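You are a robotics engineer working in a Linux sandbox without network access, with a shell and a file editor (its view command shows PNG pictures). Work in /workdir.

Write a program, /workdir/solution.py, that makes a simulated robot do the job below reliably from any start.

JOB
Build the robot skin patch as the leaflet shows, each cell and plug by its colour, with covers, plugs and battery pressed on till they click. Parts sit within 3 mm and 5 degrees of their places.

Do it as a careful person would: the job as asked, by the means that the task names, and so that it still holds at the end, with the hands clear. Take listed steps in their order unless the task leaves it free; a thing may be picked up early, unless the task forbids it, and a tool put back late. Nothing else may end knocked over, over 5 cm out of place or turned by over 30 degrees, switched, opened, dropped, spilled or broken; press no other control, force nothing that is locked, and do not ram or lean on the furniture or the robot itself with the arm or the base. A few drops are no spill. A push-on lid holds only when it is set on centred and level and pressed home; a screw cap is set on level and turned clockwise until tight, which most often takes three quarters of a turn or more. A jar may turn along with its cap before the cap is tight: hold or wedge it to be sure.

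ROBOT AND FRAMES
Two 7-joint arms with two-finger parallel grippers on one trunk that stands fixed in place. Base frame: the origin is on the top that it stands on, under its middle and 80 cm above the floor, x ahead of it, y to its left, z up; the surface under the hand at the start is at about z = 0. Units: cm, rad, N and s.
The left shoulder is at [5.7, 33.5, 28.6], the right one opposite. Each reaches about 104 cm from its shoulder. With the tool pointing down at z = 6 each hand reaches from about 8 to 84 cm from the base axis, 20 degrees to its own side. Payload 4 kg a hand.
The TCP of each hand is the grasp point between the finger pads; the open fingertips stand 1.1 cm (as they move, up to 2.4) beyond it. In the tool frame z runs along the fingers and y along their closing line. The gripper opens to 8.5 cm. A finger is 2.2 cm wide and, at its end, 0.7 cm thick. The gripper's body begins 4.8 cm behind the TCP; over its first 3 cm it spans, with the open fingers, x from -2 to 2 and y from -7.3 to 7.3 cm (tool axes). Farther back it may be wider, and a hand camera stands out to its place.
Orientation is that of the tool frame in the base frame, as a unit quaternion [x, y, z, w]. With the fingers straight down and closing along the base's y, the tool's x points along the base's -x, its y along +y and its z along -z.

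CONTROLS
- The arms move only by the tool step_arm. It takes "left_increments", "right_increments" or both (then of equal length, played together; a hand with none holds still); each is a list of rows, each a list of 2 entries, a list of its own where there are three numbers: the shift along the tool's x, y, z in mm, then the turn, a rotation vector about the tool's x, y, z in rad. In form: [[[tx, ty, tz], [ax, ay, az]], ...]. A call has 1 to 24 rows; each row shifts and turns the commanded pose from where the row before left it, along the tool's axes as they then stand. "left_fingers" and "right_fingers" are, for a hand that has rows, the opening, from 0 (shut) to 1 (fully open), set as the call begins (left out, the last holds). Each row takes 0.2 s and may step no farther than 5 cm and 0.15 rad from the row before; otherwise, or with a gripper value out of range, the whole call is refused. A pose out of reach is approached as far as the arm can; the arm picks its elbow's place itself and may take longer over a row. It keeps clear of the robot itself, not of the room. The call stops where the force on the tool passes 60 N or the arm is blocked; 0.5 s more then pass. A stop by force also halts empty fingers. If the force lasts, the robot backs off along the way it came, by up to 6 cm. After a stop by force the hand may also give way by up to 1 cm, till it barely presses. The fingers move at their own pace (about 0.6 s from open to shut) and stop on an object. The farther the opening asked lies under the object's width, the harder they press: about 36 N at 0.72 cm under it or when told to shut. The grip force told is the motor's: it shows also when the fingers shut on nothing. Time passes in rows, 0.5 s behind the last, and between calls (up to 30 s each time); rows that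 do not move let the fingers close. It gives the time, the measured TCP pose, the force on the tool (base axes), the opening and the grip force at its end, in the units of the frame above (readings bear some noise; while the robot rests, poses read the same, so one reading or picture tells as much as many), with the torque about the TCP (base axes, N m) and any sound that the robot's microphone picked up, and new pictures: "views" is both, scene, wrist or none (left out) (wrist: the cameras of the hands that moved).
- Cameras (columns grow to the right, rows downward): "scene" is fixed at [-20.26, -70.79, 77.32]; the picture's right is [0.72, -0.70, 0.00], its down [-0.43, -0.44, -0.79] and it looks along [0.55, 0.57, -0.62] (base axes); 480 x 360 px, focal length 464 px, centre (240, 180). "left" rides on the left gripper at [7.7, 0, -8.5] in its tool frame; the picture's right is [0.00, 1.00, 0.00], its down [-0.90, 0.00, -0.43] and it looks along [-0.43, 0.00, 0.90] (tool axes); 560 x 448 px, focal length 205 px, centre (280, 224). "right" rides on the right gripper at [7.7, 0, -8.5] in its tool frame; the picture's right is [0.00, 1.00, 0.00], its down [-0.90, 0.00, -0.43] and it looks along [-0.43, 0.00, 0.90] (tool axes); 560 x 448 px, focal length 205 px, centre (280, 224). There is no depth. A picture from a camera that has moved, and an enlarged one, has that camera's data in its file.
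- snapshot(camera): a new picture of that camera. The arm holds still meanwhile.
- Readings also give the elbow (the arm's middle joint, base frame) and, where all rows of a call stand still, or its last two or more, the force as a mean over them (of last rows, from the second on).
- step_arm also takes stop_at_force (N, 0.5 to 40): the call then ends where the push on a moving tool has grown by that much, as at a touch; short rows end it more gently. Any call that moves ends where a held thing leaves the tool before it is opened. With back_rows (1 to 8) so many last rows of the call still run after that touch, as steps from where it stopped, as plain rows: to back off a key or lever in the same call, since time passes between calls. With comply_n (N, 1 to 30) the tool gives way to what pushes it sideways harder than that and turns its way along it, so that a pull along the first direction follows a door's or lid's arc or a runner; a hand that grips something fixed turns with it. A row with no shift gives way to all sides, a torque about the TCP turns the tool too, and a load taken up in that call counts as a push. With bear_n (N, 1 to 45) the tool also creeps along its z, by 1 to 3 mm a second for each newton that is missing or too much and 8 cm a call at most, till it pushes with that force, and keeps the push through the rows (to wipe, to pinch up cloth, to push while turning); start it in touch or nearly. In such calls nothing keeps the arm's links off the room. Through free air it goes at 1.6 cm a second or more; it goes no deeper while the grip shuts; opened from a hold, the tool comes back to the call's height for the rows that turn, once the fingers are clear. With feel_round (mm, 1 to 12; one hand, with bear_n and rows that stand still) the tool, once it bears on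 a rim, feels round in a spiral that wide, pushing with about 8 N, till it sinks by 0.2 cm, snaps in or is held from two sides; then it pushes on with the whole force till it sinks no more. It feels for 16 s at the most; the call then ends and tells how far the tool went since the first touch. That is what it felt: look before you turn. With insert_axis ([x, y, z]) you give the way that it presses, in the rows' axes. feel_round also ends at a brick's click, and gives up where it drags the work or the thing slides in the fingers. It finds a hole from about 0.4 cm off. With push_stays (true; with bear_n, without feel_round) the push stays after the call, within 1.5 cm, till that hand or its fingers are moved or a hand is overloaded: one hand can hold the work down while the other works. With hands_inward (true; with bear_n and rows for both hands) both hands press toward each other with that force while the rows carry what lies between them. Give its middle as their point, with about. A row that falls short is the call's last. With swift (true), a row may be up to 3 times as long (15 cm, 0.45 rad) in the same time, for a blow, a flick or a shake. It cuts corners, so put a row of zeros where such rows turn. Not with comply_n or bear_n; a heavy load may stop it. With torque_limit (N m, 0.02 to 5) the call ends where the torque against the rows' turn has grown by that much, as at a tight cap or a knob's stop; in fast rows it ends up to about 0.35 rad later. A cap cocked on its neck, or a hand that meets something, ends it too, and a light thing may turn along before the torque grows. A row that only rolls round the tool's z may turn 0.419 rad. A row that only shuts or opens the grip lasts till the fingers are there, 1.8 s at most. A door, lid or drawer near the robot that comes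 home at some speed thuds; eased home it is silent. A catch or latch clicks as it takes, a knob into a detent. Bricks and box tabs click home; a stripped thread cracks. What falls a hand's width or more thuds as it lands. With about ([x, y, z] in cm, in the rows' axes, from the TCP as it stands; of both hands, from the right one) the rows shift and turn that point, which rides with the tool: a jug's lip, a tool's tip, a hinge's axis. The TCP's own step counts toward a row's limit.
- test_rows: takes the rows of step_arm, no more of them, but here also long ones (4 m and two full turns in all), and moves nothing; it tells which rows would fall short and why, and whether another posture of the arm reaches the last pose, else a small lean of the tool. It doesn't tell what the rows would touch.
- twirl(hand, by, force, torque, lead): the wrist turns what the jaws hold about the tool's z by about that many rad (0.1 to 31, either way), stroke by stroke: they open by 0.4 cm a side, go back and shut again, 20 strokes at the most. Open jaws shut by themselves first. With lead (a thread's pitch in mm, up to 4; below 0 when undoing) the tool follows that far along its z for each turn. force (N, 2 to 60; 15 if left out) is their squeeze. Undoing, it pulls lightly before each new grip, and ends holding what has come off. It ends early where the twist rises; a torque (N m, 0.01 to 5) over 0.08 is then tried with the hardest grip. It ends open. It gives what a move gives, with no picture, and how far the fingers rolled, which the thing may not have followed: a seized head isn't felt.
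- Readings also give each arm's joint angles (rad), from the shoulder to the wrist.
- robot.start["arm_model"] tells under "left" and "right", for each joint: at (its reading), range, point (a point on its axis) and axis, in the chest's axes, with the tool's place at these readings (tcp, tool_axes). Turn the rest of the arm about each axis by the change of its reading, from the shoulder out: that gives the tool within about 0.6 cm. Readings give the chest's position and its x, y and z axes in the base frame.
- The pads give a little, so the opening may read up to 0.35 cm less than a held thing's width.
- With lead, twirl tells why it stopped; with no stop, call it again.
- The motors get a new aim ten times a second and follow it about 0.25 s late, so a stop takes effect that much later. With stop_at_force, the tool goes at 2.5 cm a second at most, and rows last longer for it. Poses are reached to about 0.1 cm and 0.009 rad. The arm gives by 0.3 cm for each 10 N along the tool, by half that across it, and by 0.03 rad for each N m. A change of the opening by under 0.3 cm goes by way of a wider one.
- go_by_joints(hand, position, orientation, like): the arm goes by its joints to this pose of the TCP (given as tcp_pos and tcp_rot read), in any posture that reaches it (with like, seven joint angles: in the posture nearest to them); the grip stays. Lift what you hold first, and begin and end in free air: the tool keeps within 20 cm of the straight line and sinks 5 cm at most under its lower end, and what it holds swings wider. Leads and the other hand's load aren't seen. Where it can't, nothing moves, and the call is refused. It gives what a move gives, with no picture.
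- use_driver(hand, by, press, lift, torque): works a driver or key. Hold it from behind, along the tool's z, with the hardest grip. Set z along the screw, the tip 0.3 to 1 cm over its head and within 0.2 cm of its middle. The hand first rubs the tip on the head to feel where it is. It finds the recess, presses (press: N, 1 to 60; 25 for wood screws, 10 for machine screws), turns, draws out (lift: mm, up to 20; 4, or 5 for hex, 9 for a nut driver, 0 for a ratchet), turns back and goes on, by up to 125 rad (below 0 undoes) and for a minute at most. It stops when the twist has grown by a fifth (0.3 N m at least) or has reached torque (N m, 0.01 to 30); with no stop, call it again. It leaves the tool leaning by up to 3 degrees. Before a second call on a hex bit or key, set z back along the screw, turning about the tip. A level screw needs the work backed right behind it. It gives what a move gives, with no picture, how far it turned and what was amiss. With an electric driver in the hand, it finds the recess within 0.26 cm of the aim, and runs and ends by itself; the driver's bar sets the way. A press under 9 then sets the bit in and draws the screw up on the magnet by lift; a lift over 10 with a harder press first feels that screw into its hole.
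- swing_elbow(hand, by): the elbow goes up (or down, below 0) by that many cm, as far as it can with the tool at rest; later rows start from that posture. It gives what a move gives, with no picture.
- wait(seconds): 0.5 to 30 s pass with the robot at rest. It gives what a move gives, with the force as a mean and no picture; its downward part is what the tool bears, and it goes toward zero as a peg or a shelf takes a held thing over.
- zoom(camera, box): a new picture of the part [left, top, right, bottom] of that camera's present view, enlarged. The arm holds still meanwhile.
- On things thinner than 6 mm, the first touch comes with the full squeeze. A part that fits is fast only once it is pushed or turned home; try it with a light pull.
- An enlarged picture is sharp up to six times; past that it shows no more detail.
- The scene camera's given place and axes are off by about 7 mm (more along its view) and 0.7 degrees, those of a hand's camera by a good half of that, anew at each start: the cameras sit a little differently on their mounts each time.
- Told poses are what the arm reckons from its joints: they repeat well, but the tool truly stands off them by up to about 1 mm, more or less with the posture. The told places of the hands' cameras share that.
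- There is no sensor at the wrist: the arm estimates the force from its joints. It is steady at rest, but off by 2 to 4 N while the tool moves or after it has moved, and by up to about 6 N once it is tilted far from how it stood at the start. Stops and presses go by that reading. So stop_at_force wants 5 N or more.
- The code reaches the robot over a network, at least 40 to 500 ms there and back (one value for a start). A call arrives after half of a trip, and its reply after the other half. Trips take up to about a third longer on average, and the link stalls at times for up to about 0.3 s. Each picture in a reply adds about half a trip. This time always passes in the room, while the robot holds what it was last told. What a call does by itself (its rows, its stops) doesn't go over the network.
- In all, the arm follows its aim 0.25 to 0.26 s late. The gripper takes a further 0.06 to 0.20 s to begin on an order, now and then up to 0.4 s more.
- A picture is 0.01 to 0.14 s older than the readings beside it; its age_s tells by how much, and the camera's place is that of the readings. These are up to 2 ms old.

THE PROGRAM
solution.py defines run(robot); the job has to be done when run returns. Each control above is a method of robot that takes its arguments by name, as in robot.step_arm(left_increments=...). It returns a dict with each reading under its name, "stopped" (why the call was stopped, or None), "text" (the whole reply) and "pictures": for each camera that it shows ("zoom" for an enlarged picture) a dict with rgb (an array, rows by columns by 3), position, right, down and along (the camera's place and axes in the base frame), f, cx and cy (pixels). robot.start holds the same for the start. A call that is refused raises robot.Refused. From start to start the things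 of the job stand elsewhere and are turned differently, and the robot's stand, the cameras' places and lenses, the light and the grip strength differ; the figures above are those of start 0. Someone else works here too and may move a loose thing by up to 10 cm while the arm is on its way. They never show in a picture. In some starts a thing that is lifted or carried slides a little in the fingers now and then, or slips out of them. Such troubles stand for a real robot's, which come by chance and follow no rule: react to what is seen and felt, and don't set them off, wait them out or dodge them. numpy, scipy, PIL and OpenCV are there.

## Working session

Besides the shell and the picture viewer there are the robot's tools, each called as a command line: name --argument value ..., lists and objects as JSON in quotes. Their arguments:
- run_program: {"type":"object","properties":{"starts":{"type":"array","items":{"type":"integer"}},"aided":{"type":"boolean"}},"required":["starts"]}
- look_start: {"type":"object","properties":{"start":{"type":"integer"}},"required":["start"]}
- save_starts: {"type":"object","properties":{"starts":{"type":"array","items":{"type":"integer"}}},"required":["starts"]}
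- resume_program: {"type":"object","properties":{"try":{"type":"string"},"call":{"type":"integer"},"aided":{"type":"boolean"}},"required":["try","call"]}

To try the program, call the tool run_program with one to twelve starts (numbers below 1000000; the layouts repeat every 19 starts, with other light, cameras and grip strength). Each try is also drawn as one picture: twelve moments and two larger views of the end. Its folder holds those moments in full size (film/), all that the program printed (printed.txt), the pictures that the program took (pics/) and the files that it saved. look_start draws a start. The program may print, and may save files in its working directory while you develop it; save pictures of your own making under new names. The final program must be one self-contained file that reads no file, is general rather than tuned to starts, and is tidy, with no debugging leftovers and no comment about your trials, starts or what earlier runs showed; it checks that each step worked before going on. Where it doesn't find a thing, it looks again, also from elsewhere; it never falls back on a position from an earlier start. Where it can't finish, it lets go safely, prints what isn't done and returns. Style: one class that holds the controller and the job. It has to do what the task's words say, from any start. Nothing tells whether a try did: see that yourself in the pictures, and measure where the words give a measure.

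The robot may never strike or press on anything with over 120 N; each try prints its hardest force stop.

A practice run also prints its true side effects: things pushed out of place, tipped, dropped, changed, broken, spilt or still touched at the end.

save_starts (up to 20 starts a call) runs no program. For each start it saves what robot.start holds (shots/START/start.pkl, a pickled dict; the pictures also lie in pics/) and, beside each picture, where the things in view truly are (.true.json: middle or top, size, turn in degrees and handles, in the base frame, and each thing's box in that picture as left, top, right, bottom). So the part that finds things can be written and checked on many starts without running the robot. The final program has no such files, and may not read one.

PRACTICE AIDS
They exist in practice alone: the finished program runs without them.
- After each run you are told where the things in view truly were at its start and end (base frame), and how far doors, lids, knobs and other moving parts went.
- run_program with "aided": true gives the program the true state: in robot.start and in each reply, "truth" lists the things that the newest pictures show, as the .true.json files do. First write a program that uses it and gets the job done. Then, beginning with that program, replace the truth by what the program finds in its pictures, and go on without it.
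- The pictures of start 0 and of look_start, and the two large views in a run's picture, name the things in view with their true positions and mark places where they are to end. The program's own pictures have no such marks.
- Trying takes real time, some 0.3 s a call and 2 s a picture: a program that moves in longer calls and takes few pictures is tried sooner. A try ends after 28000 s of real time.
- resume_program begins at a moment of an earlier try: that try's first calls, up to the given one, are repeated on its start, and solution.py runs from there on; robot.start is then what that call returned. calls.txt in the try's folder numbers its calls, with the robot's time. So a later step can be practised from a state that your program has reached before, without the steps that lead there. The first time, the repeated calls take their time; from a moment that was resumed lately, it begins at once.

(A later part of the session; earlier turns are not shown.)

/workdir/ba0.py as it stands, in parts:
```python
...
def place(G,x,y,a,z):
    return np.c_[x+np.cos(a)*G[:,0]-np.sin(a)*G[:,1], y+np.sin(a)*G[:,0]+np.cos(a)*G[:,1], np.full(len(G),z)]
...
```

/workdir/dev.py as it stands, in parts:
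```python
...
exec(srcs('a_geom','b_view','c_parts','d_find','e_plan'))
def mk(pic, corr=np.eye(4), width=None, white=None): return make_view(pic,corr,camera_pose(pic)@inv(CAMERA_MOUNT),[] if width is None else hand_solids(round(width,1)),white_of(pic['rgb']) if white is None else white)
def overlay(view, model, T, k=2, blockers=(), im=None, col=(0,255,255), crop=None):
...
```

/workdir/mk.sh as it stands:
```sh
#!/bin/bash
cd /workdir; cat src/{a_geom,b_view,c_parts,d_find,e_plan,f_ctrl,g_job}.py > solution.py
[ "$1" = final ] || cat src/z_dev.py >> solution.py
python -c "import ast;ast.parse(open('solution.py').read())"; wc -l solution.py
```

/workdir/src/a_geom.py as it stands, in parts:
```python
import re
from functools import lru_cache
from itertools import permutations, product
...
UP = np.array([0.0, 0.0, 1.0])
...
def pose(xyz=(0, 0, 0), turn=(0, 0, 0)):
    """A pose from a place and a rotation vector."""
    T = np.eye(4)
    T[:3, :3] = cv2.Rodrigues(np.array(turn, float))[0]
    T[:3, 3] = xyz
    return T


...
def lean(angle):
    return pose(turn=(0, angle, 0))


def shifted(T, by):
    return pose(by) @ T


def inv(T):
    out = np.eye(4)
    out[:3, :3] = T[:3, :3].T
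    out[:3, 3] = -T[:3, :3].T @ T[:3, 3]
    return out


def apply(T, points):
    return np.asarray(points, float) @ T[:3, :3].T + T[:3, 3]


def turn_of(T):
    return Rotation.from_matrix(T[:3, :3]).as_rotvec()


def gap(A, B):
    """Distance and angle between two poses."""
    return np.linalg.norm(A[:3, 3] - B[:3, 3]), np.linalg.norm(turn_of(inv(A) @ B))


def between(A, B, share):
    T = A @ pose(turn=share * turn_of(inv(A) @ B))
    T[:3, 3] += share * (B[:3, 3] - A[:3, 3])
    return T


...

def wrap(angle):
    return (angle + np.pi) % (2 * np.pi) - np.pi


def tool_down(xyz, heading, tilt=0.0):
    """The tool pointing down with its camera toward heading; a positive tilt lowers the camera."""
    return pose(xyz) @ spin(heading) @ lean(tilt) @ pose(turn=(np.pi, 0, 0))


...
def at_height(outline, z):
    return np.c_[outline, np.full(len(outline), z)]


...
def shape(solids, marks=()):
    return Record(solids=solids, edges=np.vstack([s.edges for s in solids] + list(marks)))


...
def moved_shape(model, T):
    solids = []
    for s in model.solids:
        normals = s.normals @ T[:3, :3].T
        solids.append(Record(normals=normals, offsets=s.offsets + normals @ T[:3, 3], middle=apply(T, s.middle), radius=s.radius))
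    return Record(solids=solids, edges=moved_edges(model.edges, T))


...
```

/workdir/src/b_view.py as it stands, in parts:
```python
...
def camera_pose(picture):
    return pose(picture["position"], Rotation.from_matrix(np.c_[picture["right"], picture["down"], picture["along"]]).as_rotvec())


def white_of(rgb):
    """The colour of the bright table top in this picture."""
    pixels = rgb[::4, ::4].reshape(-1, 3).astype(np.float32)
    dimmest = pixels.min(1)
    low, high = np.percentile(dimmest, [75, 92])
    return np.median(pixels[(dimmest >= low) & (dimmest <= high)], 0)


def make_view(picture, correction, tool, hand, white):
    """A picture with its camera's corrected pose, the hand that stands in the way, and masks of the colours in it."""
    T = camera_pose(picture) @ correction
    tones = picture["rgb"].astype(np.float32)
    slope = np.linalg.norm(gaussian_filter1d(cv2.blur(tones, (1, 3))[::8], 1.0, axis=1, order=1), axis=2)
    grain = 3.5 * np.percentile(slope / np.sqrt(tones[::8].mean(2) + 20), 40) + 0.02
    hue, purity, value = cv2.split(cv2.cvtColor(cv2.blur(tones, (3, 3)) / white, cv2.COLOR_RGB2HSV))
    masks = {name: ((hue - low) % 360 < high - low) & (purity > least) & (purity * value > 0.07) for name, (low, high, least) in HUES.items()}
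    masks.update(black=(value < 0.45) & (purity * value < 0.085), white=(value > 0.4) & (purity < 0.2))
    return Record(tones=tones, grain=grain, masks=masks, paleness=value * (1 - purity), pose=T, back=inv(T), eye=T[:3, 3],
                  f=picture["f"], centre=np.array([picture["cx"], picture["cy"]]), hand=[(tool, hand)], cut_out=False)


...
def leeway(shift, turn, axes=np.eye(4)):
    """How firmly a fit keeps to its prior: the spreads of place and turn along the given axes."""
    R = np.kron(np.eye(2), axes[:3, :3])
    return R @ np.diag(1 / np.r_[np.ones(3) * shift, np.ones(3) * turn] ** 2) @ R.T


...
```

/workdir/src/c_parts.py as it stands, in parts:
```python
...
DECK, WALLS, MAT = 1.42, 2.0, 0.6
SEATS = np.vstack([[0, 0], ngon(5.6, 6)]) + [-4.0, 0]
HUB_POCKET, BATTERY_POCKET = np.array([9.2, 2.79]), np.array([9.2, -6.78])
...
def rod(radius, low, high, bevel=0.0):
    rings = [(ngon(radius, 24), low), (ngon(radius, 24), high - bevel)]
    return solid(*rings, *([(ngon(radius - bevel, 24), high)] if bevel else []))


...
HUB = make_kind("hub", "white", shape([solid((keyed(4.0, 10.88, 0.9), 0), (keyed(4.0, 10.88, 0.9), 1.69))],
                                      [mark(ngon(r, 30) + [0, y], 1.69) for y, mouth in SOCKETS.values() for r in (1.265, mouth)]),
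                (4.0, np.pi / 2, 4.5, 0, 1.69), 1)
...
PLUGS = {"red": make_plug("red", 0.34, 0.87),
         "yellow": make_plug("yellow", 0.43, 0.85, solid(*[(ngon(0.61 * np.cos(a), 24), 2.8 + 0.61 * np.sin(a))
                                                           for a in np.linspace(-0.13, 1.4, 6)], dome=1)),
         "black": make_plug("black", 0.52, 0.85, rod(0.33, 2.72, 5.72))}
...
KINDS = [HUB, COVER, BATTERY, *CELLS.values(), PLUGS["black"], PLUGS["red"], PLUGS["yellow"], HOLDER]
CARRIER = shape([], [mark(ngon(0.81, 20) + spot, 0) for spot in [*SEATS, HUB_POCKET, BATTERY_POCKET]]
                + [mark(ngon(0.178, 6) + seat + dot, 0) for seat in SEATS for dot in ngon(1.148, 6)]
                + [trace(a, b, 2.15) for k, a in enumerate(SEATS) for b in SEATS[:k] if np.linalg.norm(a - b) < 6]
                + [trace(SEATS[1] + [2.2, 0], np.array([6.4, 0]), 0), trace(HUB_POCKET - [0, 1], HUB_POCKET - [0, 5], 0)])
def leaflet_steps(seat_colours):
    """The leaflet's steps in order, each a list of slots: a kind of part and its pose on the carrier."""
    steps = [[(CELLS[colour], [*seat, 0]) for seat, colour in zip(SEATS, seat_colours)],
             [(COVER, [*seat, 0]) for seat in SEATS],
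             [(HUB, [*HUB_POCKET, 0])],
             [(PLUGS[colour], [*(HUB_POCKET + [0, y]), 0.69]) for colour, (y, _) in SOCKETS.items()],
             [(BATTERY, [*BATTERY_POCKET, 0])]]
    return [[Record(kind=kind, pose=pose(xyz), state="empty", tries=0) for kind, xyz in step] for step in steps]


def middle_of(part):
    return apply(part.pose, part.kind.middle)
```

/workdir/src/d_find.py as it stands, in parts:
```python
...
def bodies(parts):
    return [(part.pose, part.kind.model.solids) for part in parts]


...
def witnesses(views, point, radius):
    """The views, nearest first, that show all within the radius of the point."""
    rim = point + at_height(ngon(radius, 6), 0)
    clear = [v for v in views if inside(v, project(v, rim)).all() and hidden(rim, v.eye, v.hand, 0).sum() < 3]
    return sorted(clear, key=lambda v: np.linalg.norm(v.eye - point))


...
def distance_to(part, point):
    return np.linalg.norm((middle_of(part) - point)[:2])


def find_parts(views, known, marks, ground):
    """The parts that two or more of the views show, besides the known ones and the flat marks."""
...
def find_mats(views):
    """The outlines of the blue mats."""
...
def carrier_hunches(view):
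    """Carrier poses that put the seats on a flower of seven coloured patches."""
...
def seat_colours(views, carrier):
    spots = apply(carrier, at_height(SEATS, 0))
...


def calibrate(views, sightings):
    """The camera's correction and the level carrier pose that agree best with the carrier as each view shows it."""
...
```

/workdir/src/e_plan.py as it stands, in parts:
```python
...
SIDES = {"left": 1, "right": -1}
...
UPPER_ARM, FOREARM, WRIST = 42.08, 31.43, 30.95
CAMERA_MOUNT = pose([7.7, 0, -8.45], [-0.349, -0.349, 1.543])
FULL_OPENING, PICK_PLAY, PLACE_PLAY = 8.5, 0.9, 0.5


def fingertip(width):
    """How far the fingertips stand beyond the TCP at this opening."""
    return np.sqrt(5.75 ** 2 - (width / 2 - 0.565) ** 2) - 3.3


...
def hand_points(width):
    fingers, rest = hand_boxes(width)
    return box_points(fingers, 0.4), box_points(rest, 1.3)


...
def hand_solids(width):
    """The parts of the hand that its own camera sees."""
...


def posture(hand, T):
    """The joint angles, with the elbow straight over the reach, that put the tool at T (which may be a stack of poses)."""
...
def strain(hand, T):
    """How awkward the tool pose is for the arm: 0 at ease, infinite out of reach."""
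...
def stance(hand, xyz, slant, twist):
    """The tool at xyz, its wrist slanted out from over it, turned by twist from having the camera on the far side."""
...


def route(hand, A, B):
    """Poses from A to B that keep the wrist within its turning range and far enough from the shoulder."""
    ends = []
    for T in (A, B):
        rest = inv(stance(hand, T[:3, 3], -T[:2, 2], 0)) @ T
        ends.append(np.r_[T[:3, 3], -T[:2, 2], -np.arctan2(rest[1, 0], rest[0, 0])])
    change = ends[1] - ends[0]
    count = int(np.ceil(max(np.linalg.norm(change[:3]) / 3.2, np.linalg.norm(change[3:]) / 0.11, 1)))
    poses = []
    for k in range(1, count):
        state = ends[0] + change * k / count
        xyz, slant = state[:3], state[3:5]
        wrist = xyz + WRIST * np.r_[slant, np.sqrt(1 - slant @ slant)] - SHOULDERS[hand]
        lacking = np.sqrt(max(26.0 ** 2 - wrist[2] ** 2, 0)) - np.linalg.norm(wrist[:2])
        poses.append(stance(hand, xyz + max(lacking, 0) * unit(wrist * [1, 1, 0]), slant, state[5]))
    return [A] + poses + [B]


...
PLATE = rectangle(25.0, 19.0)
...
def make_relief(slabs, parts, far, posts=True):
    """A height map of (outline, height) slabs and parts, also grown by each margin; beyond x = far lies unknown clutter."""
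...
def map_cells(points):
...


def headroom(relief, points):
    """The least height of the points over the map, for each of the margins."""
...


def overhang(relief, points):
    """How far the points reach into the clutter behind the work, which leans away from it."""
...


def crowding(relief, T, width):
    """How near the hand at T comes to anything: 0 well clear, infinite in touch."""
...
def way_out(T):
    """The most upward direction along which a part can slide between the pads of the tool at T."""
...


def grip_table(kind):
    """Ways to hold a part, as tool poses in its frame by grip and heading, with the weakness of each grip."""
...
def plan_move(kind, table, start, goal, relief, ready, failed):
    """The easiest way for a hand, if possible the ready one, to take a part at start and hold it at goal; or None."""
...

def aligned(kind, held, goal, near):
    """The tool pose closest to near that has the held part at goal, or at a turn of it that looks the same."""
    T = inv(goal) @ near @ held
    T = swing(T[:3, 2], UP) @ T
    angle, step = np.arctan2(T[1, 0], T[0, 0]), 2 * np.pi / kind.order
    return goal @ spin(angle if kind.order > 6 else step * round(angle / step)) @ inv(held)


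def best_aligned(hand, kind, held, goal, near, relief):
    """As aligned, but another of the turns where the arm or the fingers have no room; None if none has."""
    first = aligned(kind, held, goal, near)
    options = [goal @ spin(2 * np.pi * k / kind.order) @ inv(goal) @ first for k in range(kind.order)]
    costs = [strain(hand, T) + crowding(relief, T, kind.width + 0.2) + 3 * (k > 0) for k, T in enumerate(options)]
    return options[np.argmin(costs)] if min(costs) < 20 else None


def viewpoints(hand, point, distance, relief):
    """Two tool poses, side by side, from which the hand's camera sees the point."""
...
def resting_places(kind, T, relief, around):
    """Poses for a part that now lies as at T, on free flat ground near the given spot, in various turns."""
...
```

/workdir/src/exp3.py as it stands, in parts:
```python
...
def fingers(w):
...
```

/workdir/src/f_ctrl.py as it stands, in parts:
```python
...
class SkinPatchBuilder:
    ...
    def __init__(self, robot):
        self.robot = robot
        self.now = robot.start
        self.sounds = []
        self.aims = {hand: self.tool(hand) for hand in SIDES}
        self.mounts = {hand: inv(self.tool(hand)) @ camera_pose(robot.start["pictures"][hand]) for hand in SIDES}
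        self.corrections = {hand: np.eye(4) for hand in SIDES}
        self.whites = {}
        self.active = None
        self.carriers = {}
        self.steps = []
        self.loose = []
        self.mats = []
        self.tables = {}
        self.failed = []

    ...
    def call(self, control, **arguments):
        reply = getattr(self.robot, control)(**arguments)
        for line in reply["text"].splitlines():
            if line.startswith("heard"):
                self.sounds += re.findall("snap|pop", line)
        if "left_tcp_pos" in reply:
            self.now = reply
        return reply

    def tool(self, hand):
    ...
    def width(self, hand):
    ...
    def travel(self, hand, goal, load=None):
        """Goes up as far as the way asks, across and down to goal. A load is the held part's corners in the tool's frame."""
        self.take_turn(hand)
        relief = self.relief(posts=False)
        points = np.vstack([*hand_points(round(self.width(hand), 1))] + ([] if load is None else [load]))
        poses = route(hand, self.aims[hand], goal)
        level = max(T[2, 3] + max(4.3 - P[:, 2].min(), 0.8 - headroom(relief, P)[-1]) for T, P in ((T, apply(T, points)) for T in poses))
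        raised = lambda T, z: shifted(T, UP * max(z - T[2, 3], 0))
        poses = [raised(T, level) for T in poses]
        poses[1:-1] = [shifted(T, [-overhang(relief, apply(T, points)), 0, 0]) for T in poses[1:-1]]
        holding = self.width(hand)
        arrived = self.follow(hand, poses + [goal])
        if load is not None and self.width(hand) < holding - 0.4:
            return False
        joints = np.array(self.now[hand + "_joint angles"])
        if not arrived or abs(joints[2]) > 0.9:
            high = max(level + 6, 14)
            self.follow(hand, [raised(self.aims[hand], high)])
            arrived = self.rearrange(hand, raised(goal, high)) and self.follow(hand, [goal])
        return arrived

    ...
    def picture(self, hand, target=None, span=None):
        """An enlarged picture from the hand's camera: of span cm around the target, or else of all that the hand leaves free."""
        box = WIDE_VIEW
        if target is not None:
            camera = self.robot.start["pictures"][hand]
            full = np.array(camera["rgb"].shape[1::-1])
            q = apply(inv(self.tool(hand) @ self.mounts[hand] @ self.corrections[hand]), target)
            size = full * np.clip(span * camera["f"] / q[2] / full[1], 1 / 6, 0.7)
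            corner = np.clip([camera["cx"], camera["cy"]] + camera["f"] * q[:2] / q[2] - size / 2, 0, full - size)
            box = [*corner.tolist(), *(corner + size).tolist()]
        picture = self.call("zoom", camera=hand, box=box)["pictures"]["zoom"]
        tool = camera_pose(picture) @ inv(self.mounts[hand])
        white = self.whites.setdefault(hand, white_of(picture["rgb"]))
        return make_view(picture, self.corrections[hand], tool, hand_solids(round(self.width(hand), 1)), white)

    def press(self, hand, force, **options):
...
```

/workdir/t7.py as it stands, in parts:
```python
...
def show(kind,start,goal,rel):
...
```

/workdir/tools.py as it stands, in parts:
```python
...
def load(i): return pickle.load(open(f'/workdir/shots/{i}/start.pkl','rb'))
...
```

```bash
cd /workdir && python --version && cp -r src src_013 && python - <<'E'
import re
def sub(path, old, new, count=1):
    s=open(path).read(); assert s.count(old)>=1, (path, old); open(path,'w').write(s.replace(old,new,count))
sub('src/b_view.py','''def make_view(picture, correction, tool, hand, white):
    """A picture with its camera's corrected pose, the hand that stands in the way, and masks of the colours in it."""
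    T = camera_pose(picture) @ correction
''','''def make_view(picture, T, hand, white):
    """A picture with its camera's pose, the hand that stands in the way as (pose, solids) pairs, and masks of the colours in it."""
''')
sub('src/b_view.py','hand=[(tool, hand)], cut_out=False','hand=hand, cut_out=False')
sub('src/e_plan.py','CAMERA_MOUNT = pose([7.7, 0, -8.45], [-0.349, -0.349, 1.543])\n','')
sub('src/e_plan.py','crowding(relief, T, kind.width + 0.2) + 3 * (k > 0)','crowding(relief, shifted(T, 0.35 * UP), kind.width + 0.2) + 3 * (k > 0)')
sub('dev.py','''def mk(pic, corr=np.eye(4), width=None, white=None): return make_view(pic,corr,camera_pose(pic)@inv(CAMERA_MOUNT),[] if width is None else hand_solids(round(width,1)),white_of(pic['rgb']) if white is None else white)''',
'''CAMERA_MOUNT = pose([7.7, 0, -8.45], [-0.349, -0.349, 1.543])
def mk(pic, corr=np.eye(4), width=None, white=None): return make_view(pic,camera_pose(pic)@corr,[(camera_pose(pic)@inv(CAMERA_MOUNT),[] if width is None else hand_solids(round(width,1)))],white_of(pic['rgb']) if white is None else white)
def pics(run):
    P=pickle.load(open(glob.glob(f'/workdir/runs/{run}*/pics.pkl')[0],'rb'))
    for p in P: p['pic']['rgb']=cv2.imdecode(p['pic']['rgb'],1)
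    return P
def vw(p): return make_view(p['pic'],p['tool']@p['mount'],[(p['tool'],hand_solids(round(p['width'],1)))],p['white'] if p['white'] is not None else white_of(p['pic']['rgb']))
KN={k.name:k for k in KINDS}''')
f='src/f_ctrl.py'
sub(f,'        self.sounds = []\n','        self.clicks = 0\n')
sub(f,'        self.corrections = {hand: np.eye(4) for hand in SIDES}\n','')
sub(f,'        self.carriers = {}\n','        self.carriers = {}\n        self.carrier_lost = False\n')
sub(f,'''        reply = getattr(self.robot, control)(**arguments)
''','''        """Calls a control, keeps its readings and counts the catches that are heard to take or to let go."""
        reply = getattr(self.robot, control)(**arguments)
''')
sub(f,'self.sounds += re.findall("snap|pop", line)','self.clicks += line.count("snap") - line.count("pop")')
sub('src/a_geom.py','import re\n','')
sub(f,'if not arrived or abs(joints[2]) > 0.9:','if not arrived or (load is None and abs(joints[2]) > 0.9):')
sub(f,'self.mounts[hand] @ self.corrections[hand]), target)','self.mounts[hand]), target)')
sub(f,'''        tool = camera_pose(picture) @ inv(self.mounts[hand])
        white = self.whites.setdefault(hand, white_of(picture["rgb"]))
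        return make_view(picture, self.corrections[hand], tool, hand_solids(round(self.width(hand), 1)), white)
''','''        tool, white = self.tool(hand), self.whites.setdefault(hand, white_of(picture["rgb"]))
        return make_view(picture, tool @ self.mounts[hand], [(tool, hand_solids(round(self.width(hand), 1)))], white)
''')
E
grep -h "heard" -r runs/*/log.txt runs/*/printed.txt | grep -o "heard[^']*" | sort | uniq -c | sort -rn | head
```

```text
Python 3.13.15
     18 heard: snap
      3 heard: pop
```

```bash
cd /workdir && cat > src/f_ctrl.py <<'E'


# ---------------------------------------------------------------- the robot

WIDE_VIEW = [105, 0, 455, 280]
STILL = [[0, 0, 0], [0, 0, 0]]
HOVER, TOUCH, TRIES = 5.0, 7, 8


class SkinPatchBuilder:
    """Drives the two arms, one at a time, and builds the skin patch."""

    def __init__(self, robot):
        self.robot = robot
        self.now = robot.start
        self.hand = None        # the working hand; the other stands aside
        self.aim = None         # its commanded pose
        self.load = None        # the part that it holds, posed in the tool's frame
        self.mounts = {hand: inv(self.tool(hand)) @ camera_pose(robot.start["pictures"][hand]) for hand in SIDES}
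        self.whites = {}
        self.carriers = {}      # the carrier's pose as each hand sees it
        self.carrier_lost = False
        self.steps = []
        self.loose = []
        self.mats = []
        self.clicks = 0         # catches heard to take, less those heard to let go
        self.grip_tables = {}
        self.failed = []        # hand and tool pose of each pick that went wrong

    # ------------------------------------------------------------ controller

    def call(self, control, **arguments):
        reply = getattr(self.robot, control)(**arguments)
        for line in reply["text"].splitlines():
            if line.startswith("heard"):
                self.clicks += line.count("snap") - line.count("pop")
        if "left_tcp_pos" in reply:
            self.now = reply
        return reply

    def tool(self, hand=None):
        hand = hand or self.hand
        return pose(self.now[hand + "_tcp_pos"], Rotation.from_quat(self.now[hand + "_tcp_rot"]).as_rotvec())

    def width(self):
        return self.now[self.hand + "_grip_width"]

    def holds(self):
        return self.load is not None and abs(self.width() - self.load.kind.width) < 0.35

    def step(self, rows, **options):
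        return self.call("step_arm", **{self.hand + "_increments": rows}, **options)

    def set_fingers(self, width):
        self.step([STILL], **{self.hand + "_fingers": min(width / FULL_OPENING, 1.0)})

    def follow(self, poses, stride=4.0, **options):
        """Moves the tool through the poses and tells whether it got there."""
        path = [self.aim]
        for B in poses:
            A, (distance, angle) = path[-1], gap(path[-1], B)
            count = int(np.ceil(max(distance / stride, angle / 0.145) - 1e-3))
            path += [between(A, B, (k + 1) / count) for k in range(count)]
        for first in range(0, len(path) - 1, 23):
            leg = path[first:first + 24]
            steps = [inv(A) @ B for A, B in zip(leg, leg[1:])]
            reply = self.step([[(10 * s[:3, 3]).tolist(), turn_of(s).tolist()] for s in steps] + [STILL], **options)
            distance, angle = gap(self.tool(), leg[-1])
            self.aim = between(leg[-1], self.tool(), 1.0 if reply["stopped"] or distance > 0.16 or angle > 0.02 else 0.25)
            if reply["stopped"] or distance > 1.0 or angle > 0.06:
                return False
        return True

    def rearrange(self, T):
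        """Goes to T by the joints, into the posture with the elbow up."""
        try:
            self.call("go_by_joints", hand=self.hand, position=T[:3, 3].tolist(), like=posture(self.hand, T).tolist(),
                      orientation=Rotation.from_matrix(T[:3, :3]).as_quat().tolist())
        except self.robot.Refused:
            return False
        self.aim = self.tool()
        return gap(self.aim, T)[0] < 1.0

    def travel(self, goal):
        """Goes up as far as the way asks, across and down to goal. Tells whether it got there, with its load if it has one."""
        relief = self.relief(posts=False)
        points = np.vstack([*hand_points(round(self.width(), 1))] + ([apply(self.load.pose, self.load.kind.corners)] if self.load else []))
        poses = route(self.hand, self.aim, goal)
        level = max(T[2, 3] + max(4.3 - P[:, 2].min(), 0.8 - headroom(relief, P)[-1]) for T, P in ((T, apply(T, points)) for T in poses))
        raised = lambda T, z: shifted(T, UP * max(z - T[2, 3], 0))
        poses = [raised(T, level) for T in poses]
        poses[1:-1] = [shifted(T, [-overhang(relief, apply(T, points)), 0, 0]) for T in poses[1:-1]]
        arrived = self.follow(poses + [goal])
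        if self.load and not self.holds():
            return False
        elbow_out = abs(self.now[self.hand + "_joint angles"][2]) > 0.9
        if not arrived or (elbow_out and not self.load):
            high = max(level + 6, 14)
            self.follow([raised(self.aim, high)])
            arrived = self.rearrange(raised(goal, high)) and self.follow([goal])
        return arrived and (self.holds() or not self.load)

    def take_turn(self, hand):
        """Parks the working hand and makes this one work."""
        if hand != self.hand:
            if self.hand:
                self.travel(parked(self.hand))
            self.hand, self.aim = hand, self.tool(hand) if hand else None

    def unfold(self):
        for hand, side in SIDES.items():
            self.hand, self.aim = hand, self.tool(hand)
            self.follow([pose([34, 40 * side, 34], turn_of(self.aim))])
            self.rearrange(parked(hand))

    def picture(self, target=None, span=None):
        """An enlarged picture from the hand's camera: of span cm around the target, or else of all that the hand leaves free."""
        box, mount = WIDE_VIEW, self.mounts[self.hand]
        if target is not None:
            camera = self.robot.start["pictures"][self.hand]
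            full = np.array(camera["rgb"].shape[1::-1])
            q = apply(inv(self.tool() @ mount), target)
            size = full * np.clip(span * camera["f"] / q[2] / full[1], 1 / 6, 0.7)
            corner = np.clip([camera["cx"], camera["cy"]] + camera["f"] * q[:2] / q[2] - size / 2, 0, full - size)
            box = [*corner.tolist(), *(corner + size).tolist()]
        picture = self.call("zoom", camera=self.hand, box=box)["pictures"]["zoom"]
        white = self.whites.setdefault(self.hand, white_of(picture["rgb"]))
        return make_view(picture, self.tool() @ mount, [(self.tool(), hand_solids(round(self.width(), 1)))], white)

    def press(self, force, **options):
        """Presses straight down, starting in touch or nearly."""
        self.step([STILL] * 6, bear_n=force, insert_axis=(-self.tool()[2, :3]).tolist(), **options)

    def draw_back(self):
        """Draws the tool up. After a press the commanded pose lies too low, so the first row is a long one."""
        T = self.tool()
        self.step([[(rise * way_out(T) @ T[:3, :3]).tolist(), [0, 0, 0]] for rise in (13, 10, 10)] + [STILL])
        self.aim = self.tool()

    def let_go(self, play):
        """Opens the fingers by this much past the load and draws them out."""
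        self.set_fingers(self.load.kind.width + play)
        self.load = None
        self.draw_back()
E
cat > src/g_job.py <<'E'

    # ------------------------------------------------------------ what stands where

    def slots(self):
        return [slot for step in self.steps for slot in step]

    def carrier(self):
        return self.carriers.get(self.hand, next(iter(self.carriers.values()), None))

    def placed(self, without=None):
        return [Record(kind=s.kind, pose=self.carrier() @ s.pose) for s in self.slots() if s.filled and s is not without]

    def assembly(self, without=None):
        """The model of the carrier with the parts that are on it."""
        models = [CARRIER] + [moved_shape(s.kind.model, s.pose) for s in self.slots() if s.filled and s is not without]
        return Record(solids=[s for model in models for s in model.solids], edges=np.vstack([model.edges for model in models]))

    def relief(self, without=None, posts=True, loose=True):
        slabs = [(outline, MAT) for outline in self.mats]
        if self.carriers:
            slabs.append((apply(self.carrier(), at_height(PLATE, 0))[:, :2], WALLS))
        far = max([outline[:, 0].max() + 1.5 for outline, _ in slabs] + [middle_of(part)[0] + 2.5 for part in self.loose], default=40.0)
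        return make_relief(slabs, self.placed() + [part for part in self.loose if loose and part is not without], far, posts)

    def take_in(self, views):
        """Replaces what was known of the loose parts that the views cover with what they show."""
        bare = self.relief(loose=False)
        self.loose = [part for part in self.loose if len(witnesses(views, middle_of(part), 2.0)) < 2]
        marks = [(self.carrier() @ pose([*spot, 0]), [rod(1.1, 0, 0.01)]) for spot in (*SEATS, HUB_POCKET, BATTERY_POCKET)]
        self.loose += find_parts(views, self.loose + self.placed(), marks, lambda spot: min(bare.heights[map_cells(spot)], 3.3))

    def overview(self, x, y):
        self.travel(tool_down([x, y, 24], 0))
        if self.width() < FULL_OPENING - 0.5:
            self.set_fingers(FULL_OPENING)
        return self.picture()

    def find_carrier(self, hand):
        """Looks for the carrier from one place after another, and by it finds how the hand's camera sits."""
        self.take_turn(hand)
        known = [self.carrier()[:2, 3]] if self.carriers else []
        for x, y in known + [(28, 0), (28, -12), (28, 12), (38, 0), (24, -22), (24, 22)]:
            view, model = self.overview(x, y), self.assembly()
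            fits = [fit([view], model, T, 0.8, leeway([1, 1, 0.5], [0.02, 0.02, 0.1])) for T in carrier_hunches(view)]
            carrier, score = max(fits, key=lambda f: f[1], default=(None, 0))
            if score < 0.4:
                continue
            views, sightings = [], []
            for twist in (2.0, 0.0, -2.0):
                self.travel(stance(hand, carrier[:3, 3] + 16 * UP, np.zeros(2), twist))
                views.append(self.picture())
                sighting, _ = fit(views[-1:], model, carrier, 1.2, leeway(1, 0.1))
                sightings.append(fit(views[-1:], model, sighting, 0.3, leeway(1, 0.1)))
            if min(score for _, score in sightings) > 0.35:
                correction, self.carriers[hand] = calibrate(views, [T for T, _ in sightings])
                self.mounts[hand] = self.mounts[hand] @ correction
                self.steps = self.steps or leaflet_steps(seat_colours(views, carrier))
                return True
        return False

    def survey(self, hand, x, first):
        """Takes pictures along the hand's side of the table and notes the mats and parts."""
        self.take_turn(hand)
        views = [self.overview(x, y * SIDES[hand]) for y in first + 14 * np.arange(5)]
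        own = lambda outline: outline[:, 1].mean() * SIDES[hand] > 0
        self.mats = [outline for outline in self.mats if not own(outline)] + list(filter(own, find_mats(views)))
        self.take_in(views)

    def lacking(self, slots):
        """Whether fewer loose parts are known than these slots still need."""
        needed = [slot.kind for slot in slots if not slot.filled]
        return any(sum(part.kind is kind for part in self.loose) < sum(other is kind for other in needed) for kind in needed)

    def search(self, slots):
        """Surveys the table from other places till the parts for these slots are found."""
        for x, first in ((28, -4), (22, 7), (35, 3)):
            for hand in sorted(SIDES, key=lambda hand: hand != self.hand):
                if self.lacking(slots):
                    self.survey(hand, x, first)

    def views_of(self, point, distance, span):
        """Two pictures of span cm around the point, taken with the nearer hand."""
        self.take_turn(self.hand if abs(point[1]) < 12 else "left" if point[1] > 0 else "right")
        views = []
        for T in viewpoints(self.hand, point, distance, self.relief()):
            self.travel(T)
            views.append(self.picture(point, span))
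        return views

    def look_around(self, point):
        self.take_in(self.views_of(np.array([*point[:2], 1.5]), 20, 34))

    def choose(self, slot):
        """A loose part for the slot, measured from close by; None where it isn't there any more."""
        self.search([slot])
        choices = lambda: [part for part in self.loose if part.kind is slot.kind]
        trouble = lambda part: sum(distance_to(part, T[:3, 3]) < 3 for _, T in self.failed)
        if not choices():
            return None
        spot = middle_of(min(choices(), key=lambda part: (trouble(part), part.score < 0.42, distance_to(part, self.carrier()[:3, 3]))))
        self.take_in(self.views_of(spot, 9, 2 * slot.kind.radius + 11))
        part = min(choices(), key=lambda part: distance_to(part, spot), default=None)
        if part is None or distance_to(part, spot) > 2.5:
            self.look_around(spot)
            return None
        return part

    def measure_slot(self, view, slot, blockers):
        """The slot's pose as the picture shows it; None where the carrier isn't in its place."""
        level = leeway([0.3, 0.3, 0.04], [0.002, 0.002, 0.01])
        carrier, score = fit([view], self.assembly(slot), self.carrier(), 0.35, level, blockers + bodies(self.loose))
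        if score < 0.25:
            return None
        if slot.kind in PLUGS.values():
            pocket = pose([*HUB_POCKET, 0])
            plugs = bodies([part for part in self.placed(slot) if part.kind is not HUB])
            carrier = fit([view], HUB.model, carrier @ pocket, 0.2, level, blockers + plugs)[0] @ inv(pocket)
        return carrier @ slot.pose

    def looks_seated(self, view, slot):
        """Whether the picture shows the part level and at home in the slot."""
        model = slot.kind.model
        goal = self.measure_slot(view, slot, [(self.carrier() @ slot.pose, model.solids)])
        if goal is None:
            return False
        T, score = fit([view], model, goal, 0.4, leeway(0.2, 0.04), bodies(self.placed(slot)))
        return score > 0.25 and gap(T, goal)[0] < 0.3 and T[2, 2] > np.cos(0.1)

    def slot_picture(self, slot):
        return self.picture((self.carrier() @ slot.pose)[:3, 3], 20)

    # ------------------------------------------------------------ moving one part

    def plan(self, part, goal, relief):
        if part.kind.name not in self.grip_tables:
            self.grip_tables[part.kind.name] = grip_table(part.kind)
        return plan_move(part.kind, self.grip_tables[part.kind.name], part.pose, goal, relief, self.hand, self.failed)

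    def detour(self, part, goal, relief):
        """A move that sets the part down where and how it can be taken on to goal."""
        for poses in resting_places(part.kind, part.pose, relief, np.array([30.0, np.clip(middle_of(part)[1], -30, 30)])):
            onward = [(self.plan(Record(kind=part.kind, pose=T), goal, relief), T) for T in poses]
            for _, T in sorted(((move.cost, T) for move, T in onward if move), key=lambda option: option[0])[:4]:
                move = self.plan(part, T, relief)
                if move:
                    return move, T
        return None, None

    def pick(self, part, move):
        """Takes the part and lifts it a little, or else ends open and clear of it."""
        kind, held = part.kind, inv(move.pick) @ part.pose
        self.take_turn(move.hand)
        self.set_fingers(kind.width + PICK_PLAY)
        if self.travel(shifted(move.pick, 4.5 * way_out(move.pick))):
            view = self.picture(middle_of(part), 2 * kind.radius + 5)
            others = bodies([other for other in self.loose + self.placed() if other is not part])
            T, score = fit([view], kind.model, part.pose, 0.5, leeway([0.3, 0.3, 0.05], [0.01, 0.01, 0.03]), others)
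            if score < 0.5 * part.score:
                self.follow([shifted(move.pick, 7 * way_out(move.pick))])
                self.look_around(middle_of(part))
                return False
            grip = T @ inv(held)
            self.follow([shifted(grip, 4.0 * way_out(grip))])
            self.load = Record(kind=kind, pose=held)
            if self.follow([grip], stride=0.5, stop_at_force=TOUCH):
                self.set_fingers(0)
            if self.holds() and self.follow([shifted(grip, 2.0 * way_out(grip))], stride=1.0) and self.holds():
                self.loose = [other for other in self.loose if other is not part]
                return True
            self.let_go(PICK_PLAY + 0.3)
        self.failed.append((move.hand, move.pick))
        return False

    def measure_grip(self):
        """Finds where the load now sits between the fingers."""
        kind, held = self.load.kind, self.load.pose
        view = self.picture(apply(self.tool() @ held, kind.middle), 2 * kind.radius + 4.5)
        tool = self.tool()
        between_pads = leeway([0.6, 0.1, 0.6], [0.03, 0.3, 0.03], tool)
        T, score = fit([view], kind.model, tool @ held, 0.4, between_pads)
        if score < 0.47:
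            pivot = pose(apply(held, kind.middle))
            slid = [tool @ pose([x, 0, z]) @ pivot @ lean(angle) @ inv(pivot) @ held
                    for x, z, angle in product((-0.6, 0, 0.6), (0, 0.7), (-0.5, -0.25, 0, 0.25, 0.5))]
            T, score = max([(T, score)] + [fit([view], kind.model, S, 0.5, between_pads) for S in slid], key=lambda f: f[1])
        self.load.pose = inv(tool) @ T

    def carry(self, goal, near):
        """Brings the load over goal. Gives the tool pose, much like near, that has it at goal; None if that can't be had."""
        for _ in range(3):
            near = best_aligned(self.hand, self.load, goal, near, self.relief())
            if near is None or not self.travel(shifted(near, HOVER * UP)):
                return None
            self.measure_grip()
            if np.all(np.array(gap(aligned(self.load, goal, near), near)) < [0.25, 0.06]):
                break
        return near

    def seat(self, home):
        """Lowers the load to home and presses it in. Tells whether it clicked or went down far enough to be let go."""
        clicks, kind = self.clicks, self.load.kind
        height = lambda: self.tool()[2, 3] - home[2, 3]
        self.follow([shifted(home, 0.1 * UP)], stride=0.25, stop_at_force=TOUCH)
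        for force, options in ((14 if kind.clicks else 10, {}), (19, {}), (14, {"feel_round": 3})):
            if not self.holds():
                return False
            self.press(force, **options)
            if self.clicks > clicks if kind.clicks else height() < 0.2:
                return True
        return kind.clicks and height() < 0.35

    def insert(self, slot, home):
        """Puts the load into the slot and tells whether it is in."""
        kind = slot.kind
        for _ in range(3):
            home = self.carry(self.carrier() @ slot.pose, home)
            if home is None:
                break
            goal = self.measure_slot(self.slot_picture(slot), slot, [(self.tool() @ self.load.pose, kind.model.solids)])
            if goal is None:
                self.carrier_lost = True
                break
            home = aligned(self.load, goal, home)
            self.follow([shifted(home, HOVER * UP), shifted(home, (kind.entry + 0.8) * UP)], stride=0.5, stop_at_force=2 * TOUCH)
            if not self.holds():
                break
            self.measure_grip()
            home = aligned(self.load, goal, home)
            self.follow([shifted(home, (kind.entry + 0.4) * UP)], stride=0.5)
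            if self.seat(home):
                return True
            if not self.holds():
                break
            self.draw_back()
        return False

    def set_down(self, goals, near):
        """Puts the load down at the first of these poses that the hand can serve, or else as it hangs."""
        kind = self.load.kind
        for goal in goals:
            if self.holds() and (home := self.carry(goal, near)) is not None:
                self.follow([shifted(aligned(self.load, goal, home), 3 * UP)])
                break
        else:
            if goals and self.holds():
                way = apply(goals[0], kind.middle) - apply(self.tool() @ self.load.pose, kind.middle)
                self.travel(shifted(self.tool(), way * [1, 1, 0]))
        if self.holds():
            corners = apply(self.tool() @ self.load.pose, kind.corners)
            fall = (corners[:, 2] - self.relief().heights[map_cells(corners)]).min()
            self.follow([shifted(self.aim, -(fall + 0.4) * UP)], stride=0.3, stop_at_force=5)
        part, slipped = Record(kind=kind, pose=self.tool() @ self.load.pose, score=0.5), not self.holds()
        self.let_go(PICK_PLAY)
        if slipped:
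            self.look_around(middle_of(part))
        else:
            self.loose.append(part)

    def put_aside(self, around):
        """Puts the load down on free ground near the given spot; if it has slipped out, looks where it fell."""
        places = resting_places(self.load.kind, self.tool() @ self.load.pose, self.relief(), around) if self.holds() else []
        self.set_down([T for poses in places for T in poses], self.tool())

    def press_home(self, slot):
        """Presses on a placed part with the shut fingers. Tells whether it clicked."""
        top = apply(self.carrier() @ slot.pose, [0, 0, slot.kind.corners[:, 2].max()])
        relief, clicks = self.relief(), self.clicks
        options = [(hand, stance(hand, top + UP * (fingertip(0) + 0.7), np.zeros(2), twist)) for hand in SIDES for twist in np.arange(-4, 5) * 0.5]
        hand, T = min(options, key=lambda o: strain(*o) + crowding(relief, o[1], 0) + 2 * (o[0] != self.hand))
        self.take_turn(hand)
        self.set_fingers(0)
        if self.travel(shifted(T, 2 * UP)):
            self.follow([shifted(T, -0.6 * UP)], stride=0.25, stop_at_force=TOUCH)
            self.press(20)
            self.draw_back()
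        return self.clicks > clicks

    def check_seated(self, slot):
        """Looks at the slot from just above; where its part isn't at home, the slot counts as empty again."""
        self.follow([shifted(self.aim, 4 * UP)])
        if not self.looks_seated(self.slot_picture(slot), slot):
            self.give_up(slot)

    def give_up(self, slot):
        slot.filled = False
        self.look_around((self.carrier() @ slot.pose)[:3, 3])

    def fill(self, slot):
        """One go at finding a part for the slot, bringing it there and checking it."""
        part = self.choose(slot)
        if part is None:
            return
        goal, relief = self.carrier() @ slot.pose, self.relief(without=part)
        move, stopover = self.plan(part, goal, relief), None
        if move is None:
            move, stopover = self.detour(part, goal, relief)
        if move is None:
            self.failed.append((None, part.pose))
            return
        if not self.pick(part, move):
            return
        clicks = self.clicks
        if stopover is not None:
            self.set_down([stopover], move.place)
        elif not self.insert(slot, move.place):
            self.put_aside(middle_of(part)[:2])
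        else:
            self.let_go(PLACE_PLAY)
            slot.filled = True
            if not slot.kind.clicks:
                self.check_seated(slot)
            elif self.clicks <= clicks and not self.press_home(slot):
                self.give_up(slot)

    # ------------------------------------------------------------ the job

    def check_catches(self):
        """Where a catch was heard to let go, presses on the placed parts till it has taken again."""
        caught = lambda: [slot for slot in self.slots() if slot.filled and slot.kind.clicks]
        for slot in caught():
            if self.clicks < len(caught()) and not self.press_home(slot):
                self.check_seated(slot)
        self.clicks = len(caught())

    def review(self, step):
        """Looks the finished step's parts over once more, unless their clicks have told that they hold."""
        if not step[0].kind.clicks:
            views = self.views_of(np.mean([(self.carrier() @ slot.pose)[:3, 3] for slot in step], 0), 14, 24)
            for slot in step:
                if not any(self.looks_seated(view, slot) for view in views):
                    self.give_up(slot)

    def build(self):
        self.unfold()
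        for hand in ("right", "left"):
            if not self.find_carrier(hand):
                return
            self.survey(hand, 28, 0)
        self.search(self.slots())
        while step := next((step for step in self.steps if not all(slot.filled for slot in step)), None):
            slot = min((slot for slot in step if not slot.filled), key=lambda slot: slot.tries // 3)
            if slot.tries >= TRIES:
                return
            slot.tries += 1
            self.fill(slot)
            if self.carrier_lost:
                if not all(self.find_carrier(hand) for hand in SIDES):
                    return
                self.carrier_lost = False
                self.look_around(self.carrier()[:3, 3])
            self.check_catches()
            if all(slot.filled for slot in step):
                self.review(step)

    def finish(self):
        if self.load:
            self.put_aside(self.tool()[:2, 3])
        self.take_turn(None)
        undone = [slot.kind.name for slot in self.slots() if not slot.filled] if self.steps else ["everything (no carrier found)"]
        print("Not done: " + ", ".join(undone) if undone else "The skin patch is built.")


def run(robot):
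    builder = SkinPatchBuilder(robot)
    try:
        builder.build()
    except robot.Refused as refusal:
        print("Stopped by a refused call:", refusal)
    builder.finish()
E
python - <<'E'
def sub(path, old, new, count=1):
    s=open(path).read(); assert s.count(old)>=1, (path, old); open(path,'w').write(s.replace(old,new,count))
sub('src/c_parts.py','state="empty"','filled=False')
f='src/e_plan.py'
sub(f,'''def aligned(kind, held, goal, near):
    """The tool pose closest to near that has the held part at goal, or at a turn of it that looks the same."""
    T = inv(goal) @ near @ held
''','''def aligned(load, goal, near):
    """The tool pose closest to near that has the held part at goal, or at a turn of it that looks the same."""
    kind, T = load.kind, inv(goal) @ near @ load.pose
''')
sub(f,'round(angle / step)) @ inv(held)','round(angle / step)) @ inv(load.pose)')
sub(f,'def best_aligned(hand, kind, held, goal, near, relief):','def best_aligned(hand, load, goal, near, relief):')
sub(f,'    first = aligned(kind, held, goal, near)','    kind, first = load.kind, aligned(load, goal, near)')
sub(f,'''def route(hand, A, B):''','''def parked(hand):
    return stance(hand, np.array([26.0, 54.0 * SIDES[hand], 26.0]), np.zeros(2), 0)


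def route(hand, A, B):''')
E
cat > src/z_dev.py <<'E'


# ======== development logging
import pickle, time, traceback
_f=open('log.txt','w'); _B=SkinPatchBuilder; _ctx=['']; _pics=[]; _T0=time.time()
def _r(x,n=2): return np.round(np.asarray(x,float),n).tolist()
def _p(T): return f"{_r(T[:3,3])} tilt {np.degrees(np.arccos(np.clip(abs(T[2,2]),0,1))):.1f} yaw {np.degrees(np.arctan2(T[1,0],T[0,0])):.1f}"
def _say(*a): print(*a,file=_f); _f.flush()
_n=[0]
def _wrap(name,fn):
    o=getattr(_B,name)
    def w(s,*a,**k): return fn(o,s,*a,**k)
    setattr(_B,name,w)
def _call(o,s,control,**a):
    r=o(s,control,**a); _n[0]+=1
    heard=[l for l in r['text'].splitlines() if l.startswith('heard')]
    if control=='zoom':
        _pics.append(dict(n=_n[0],ctx=_ctx[-1],hand=s.hand,pic=r['pictures']['zoom'],width=s.width(),tool=s.tool(),mount=s.mounts[s.hand],white=s.whites.get(s.hand)))
        _say(f"    c{_n[0]} zoom #{len(_pics)-1} {'R' if 'left_tcp_pos' in r else ''} {'HEARD '+str(heard) if heard else ''}"); return r
    h=s.hand
    ex={k.replace('stop_at_force','sf').replace(h+'_',''):round(v,2) for k,v in a.items() if k in('bear_n','stop_at_force','feel_round',h+'_fingers')}
    why=(r['stopped'] or '').replace('the force on the tool changed by as much as was asked','touch').split(';')[0][:110]
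    _say(f"    c{_n[0]} {h[0]} t{r['t']} {'J' if control!='step_arm' else len(a[h+'_increments'])} {r[h+'_tcp_pos']} F{r[h+'_contact_force']} w{r[h+'_grip_width']} {ex or ''} {('stop ' if 'touch' in why else 'STOP ')+why if why else ''} {heard or ''}")
    return r
_wrap('call',_call)
def _gen(name,show,pre=None):
    def fn(o,s,*a,**k):
        _ctx.append(name)
        if pre: _say(pre(s,*a))
        r=o(s,*a,**k); _ctx.pop()
        t=show(s,r,*a)
        if t: _say(t)
        return r
    _wrap(name,fn)
_fit=fit
def fit(views,model,T,*a,**k):
    r=_fit(views,model,T,*a,**k)
    if _ctx[-1] in('pick','measure_grip','measure_slot','looks_seated','find_carrier'):
        fs=_pics[-1].setdefault('fits',[])
        if len(fs)<3 or _ctx[-1]!='measure_grip' or r[1]>max(f[1] for f in fs):
            _say(f"  fit {_ctx[-1]} s{r[1]:.2f} d{_r(r[0][:3,3]-T[:3,3])} r{_r(np.degrees(turn_of(r[0]@inv(T))),1)}")
        fs.append((r[0],r[1],next((k.name for k in KINDS if k.model is model),'assembly')))
    return r
_gen('fill',lambda s,r,slot:f"END {slot.kind.name} {slot.filled} try {slot.tries} cpu {time.process_time():.0f} real {time.time()-_T0:.0f}",lambda s,slot:f"== {slot.kind.name} {_r(slot.pose[:2,3],1)} c{_n[0]}")
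def _take(o,s,views):
    old=list(s.loose); _ctx.append('take_in'); o(s,views); _ctx.pop()
    new=[p for p in s.loose if not any(p is q for q in old)]
    _pics[-1]['found']=[(p.kind.name,p.pose,p.score) for p in new]
    _pics[-1]['state']=dict(n=len(views),carrier=s.carrier(),mats=s.mats,slots=[(q.kind.name,q.pose,q.filled) for q in s.slots()],loose=[(p.kind.name,p.pose,p.score) for p in s.loose],old=[(p.kind.name,p.pose,p.score) for p in old])
    _say('  seen '+'; '.join(f"{p.kind.name} {_r(middle_of(p),1)} t{np.degrees(np.arccos(p.pose[2,2])):.0f} s{p.score:.2f}" for p in new))
_wrap('take_in',_take)
_gen('find_carrier',lambda s,r,h:f"CARRIER {h} {r} {_p(s.carriers[h]) if r else ''} mount {_r(s.mounts[h][:3,3])}")
_gen('plan',lambda s,r,*a: None if 'detour' in _ctx else '  plan '+(f"{r.hand} {r.cost:.1f} pick {_p(r.pick)} place {_p(r.place)}" if r else 'NONE'))
_gen('detour',lambda s,r,*a:'  DETOUR '+(f"{r[0].hand} {r[0].cost:.1f} pick {_p(r[0].pick)} to {_p(r[1])}" if r[0] else 'NONE'))
_gen('pick',lambda s,r,*a:None if r else '  PICK FAILED')
_gen('measure_grip',lambda s,r,*a:None); _gen('measure_slot',lambda s,r,*a:'  NO CARRIER' if r is None else None)
_gen('looks_seated',lambda s,r,*a:None if r else '  NOT SEATED')
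_gen('seat',lambda s,r,home:f"  seat {'ok' if r else 'FAILED'} togo {_r(s.tool()[:3,3]-home[:3,3])} clicks {s.clicks}")
_gen('travel',lambda s,r,g:None if r else f'  TRAVEL FAILED {_p(g)} {_r(s.now[s.hand+"_joint angles"],1)}')
_gen('carry',lambda s,r,*a:'  CARRY NONE' if r is None else None)
_gen('press_home',lambda s,r,*a:f'  PRESS_HOME {r}'); _gen('set_down',lambda s,r,*a:'  SET_DOWN'); _gen('give_up',lambda s,r,slot:f'  GAVE UP {slot.kind.name}')
_gen('look_around',lambda s,r,p:f'  LOOKED AROUND {_r(p,1)}'); _gen('survey',lambda s,r,*a:f'SURVEYED {a}')
_run=run
def run(robot):
    try: _run(robot)
    except Exception: traceback.print_exc(); _say('CRASH',traceback.format_exc())
    for p in _pics: p['pic']={**p['pic'],'rgb':cv2.imencode('.png',p['pic']['rgb'])[1]}
    pickle.dump(_pics,open('pics.pkl','wb'))
E
cat > ev.sh <<'E'
#!/bin/bash
# events of a run
for d in /workdir/runs/$1*; do echo "#### $(basename $d): $(tail -1 $d/calls.txt) | $(grep ^END $d/log.txt | tail -1)"; awk '/^== /{h=$0} /CRASH|FAILED|NOT |DETOUR|PRESS|LOOKED|SET_|pop|NONE|GAVE|NO CARR|HEARD|thud|STOP|^SURV.*(-4|7|3)\)/{if(h){print h; h=""} print}' $d/log.txt | cut -c1-${2:-170}; done
E
chmod +x ev.sh; ./mk.sh
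```

```text
1436 solution.py
```

```bash
cd /workdir && cat > lint.py <<'E'
import ast,builtins,inspect,sys,re
src=open('solution.py').read().split('# ======== development')[0]
tree=ast.parse(src); ns={}; exec(src,ns); C=ns['SkinPatchBuilder']
attrs={n.attr for n in ast.walk(tree) if isinstance(n,ast.Attribute) and isinstance(n.ctx,ast.Store)}
for f in [n for n in ast.walk(tree) if isinstance(n,ast.FunctionDef)]:
    loc={n.id for n in ast.walk(f) if isinstance(n,ast.Name) and isinstance(n.ctx,ast.Store)}|{a.arg for a in ast.walk(f) if isinstance(a,ast.arg)}|{n.name for n in ast.walk(f) if isinstance(n,(ast.FunctionDef,ast.ExceptHandler))}
    used={n.id for n in ast.walk(f) if isinstance(n,ast.Name) and isinstance(n.ctx,ast.Load)}
    for u in used-loc-set(ns)-set(dir(builtins)): print('undefined',u,'in',f.name)
    for u in loc-used-{'_',f.name,'self'}: print('unused',u,'in',f.name)
    for n in ast.walk(f):
        if isinstance(n,ast.Attribute) and isinstance(n.value,ast.Name) and n.value.id=='self' and not hasattr(C,n.attr) and n.attr not in attrs: print('no attr',n.attr,n.lineno)
        if isinstance(n,ast.Call) and not any(isinstance(a,ast.Starred) for a in n.args) and all(k.arg for k in n.keywords):
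            g=None
            if isinstance(n.func,ast.Name) and n.func.id not in loc and inspect.isfunction(ns.get(n.func.id)): g,k=ns[n.func.id],0
            if isinstance(n.func,ast.Attribute) and isinstance(n.func.value,ast.Name) and n.func.value.id in('self','builder'): g,k=getattr(C,n.func.attr,None),1
            if g:
                try: inspect.signature(g).bind(*[0]*(len(n.args)+k),**{q.arg:0 for q in n.keywords})
                except TypeError as e: print('arity',g.__name__,n.lineno,e)
for name in [k for k in ns if not k.startswith('__')]+[k for k in vars(C) if not k.startswith('__')]:
    if len(re.findall(r'\b'+name+r'\b',src))<2: print('never used',name)
print('long lines',sum(len(l)>150 for l in src.splitlines()),'lines',len(src.splitlines()))
E
python lint.py
```

```text
undefined unpack in residuals
undefined spots in residuals
undefined views in residuals
undefined sightings in residuals
unused None in rearrange
never used wrap
never used run
long lines 2 lines 1370
```

```bash
cd /workdir && python - <<'E'
s=open('src/a_geom.py').read()
s=s.replace('''def wrap(angle):
    return (angle + np.pi) % (2 * np.pi) - np.pi


''','')
open('src/a_geom.py','w').write(s)
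E
./mk.sh
```

```text
1432 solution.py
```

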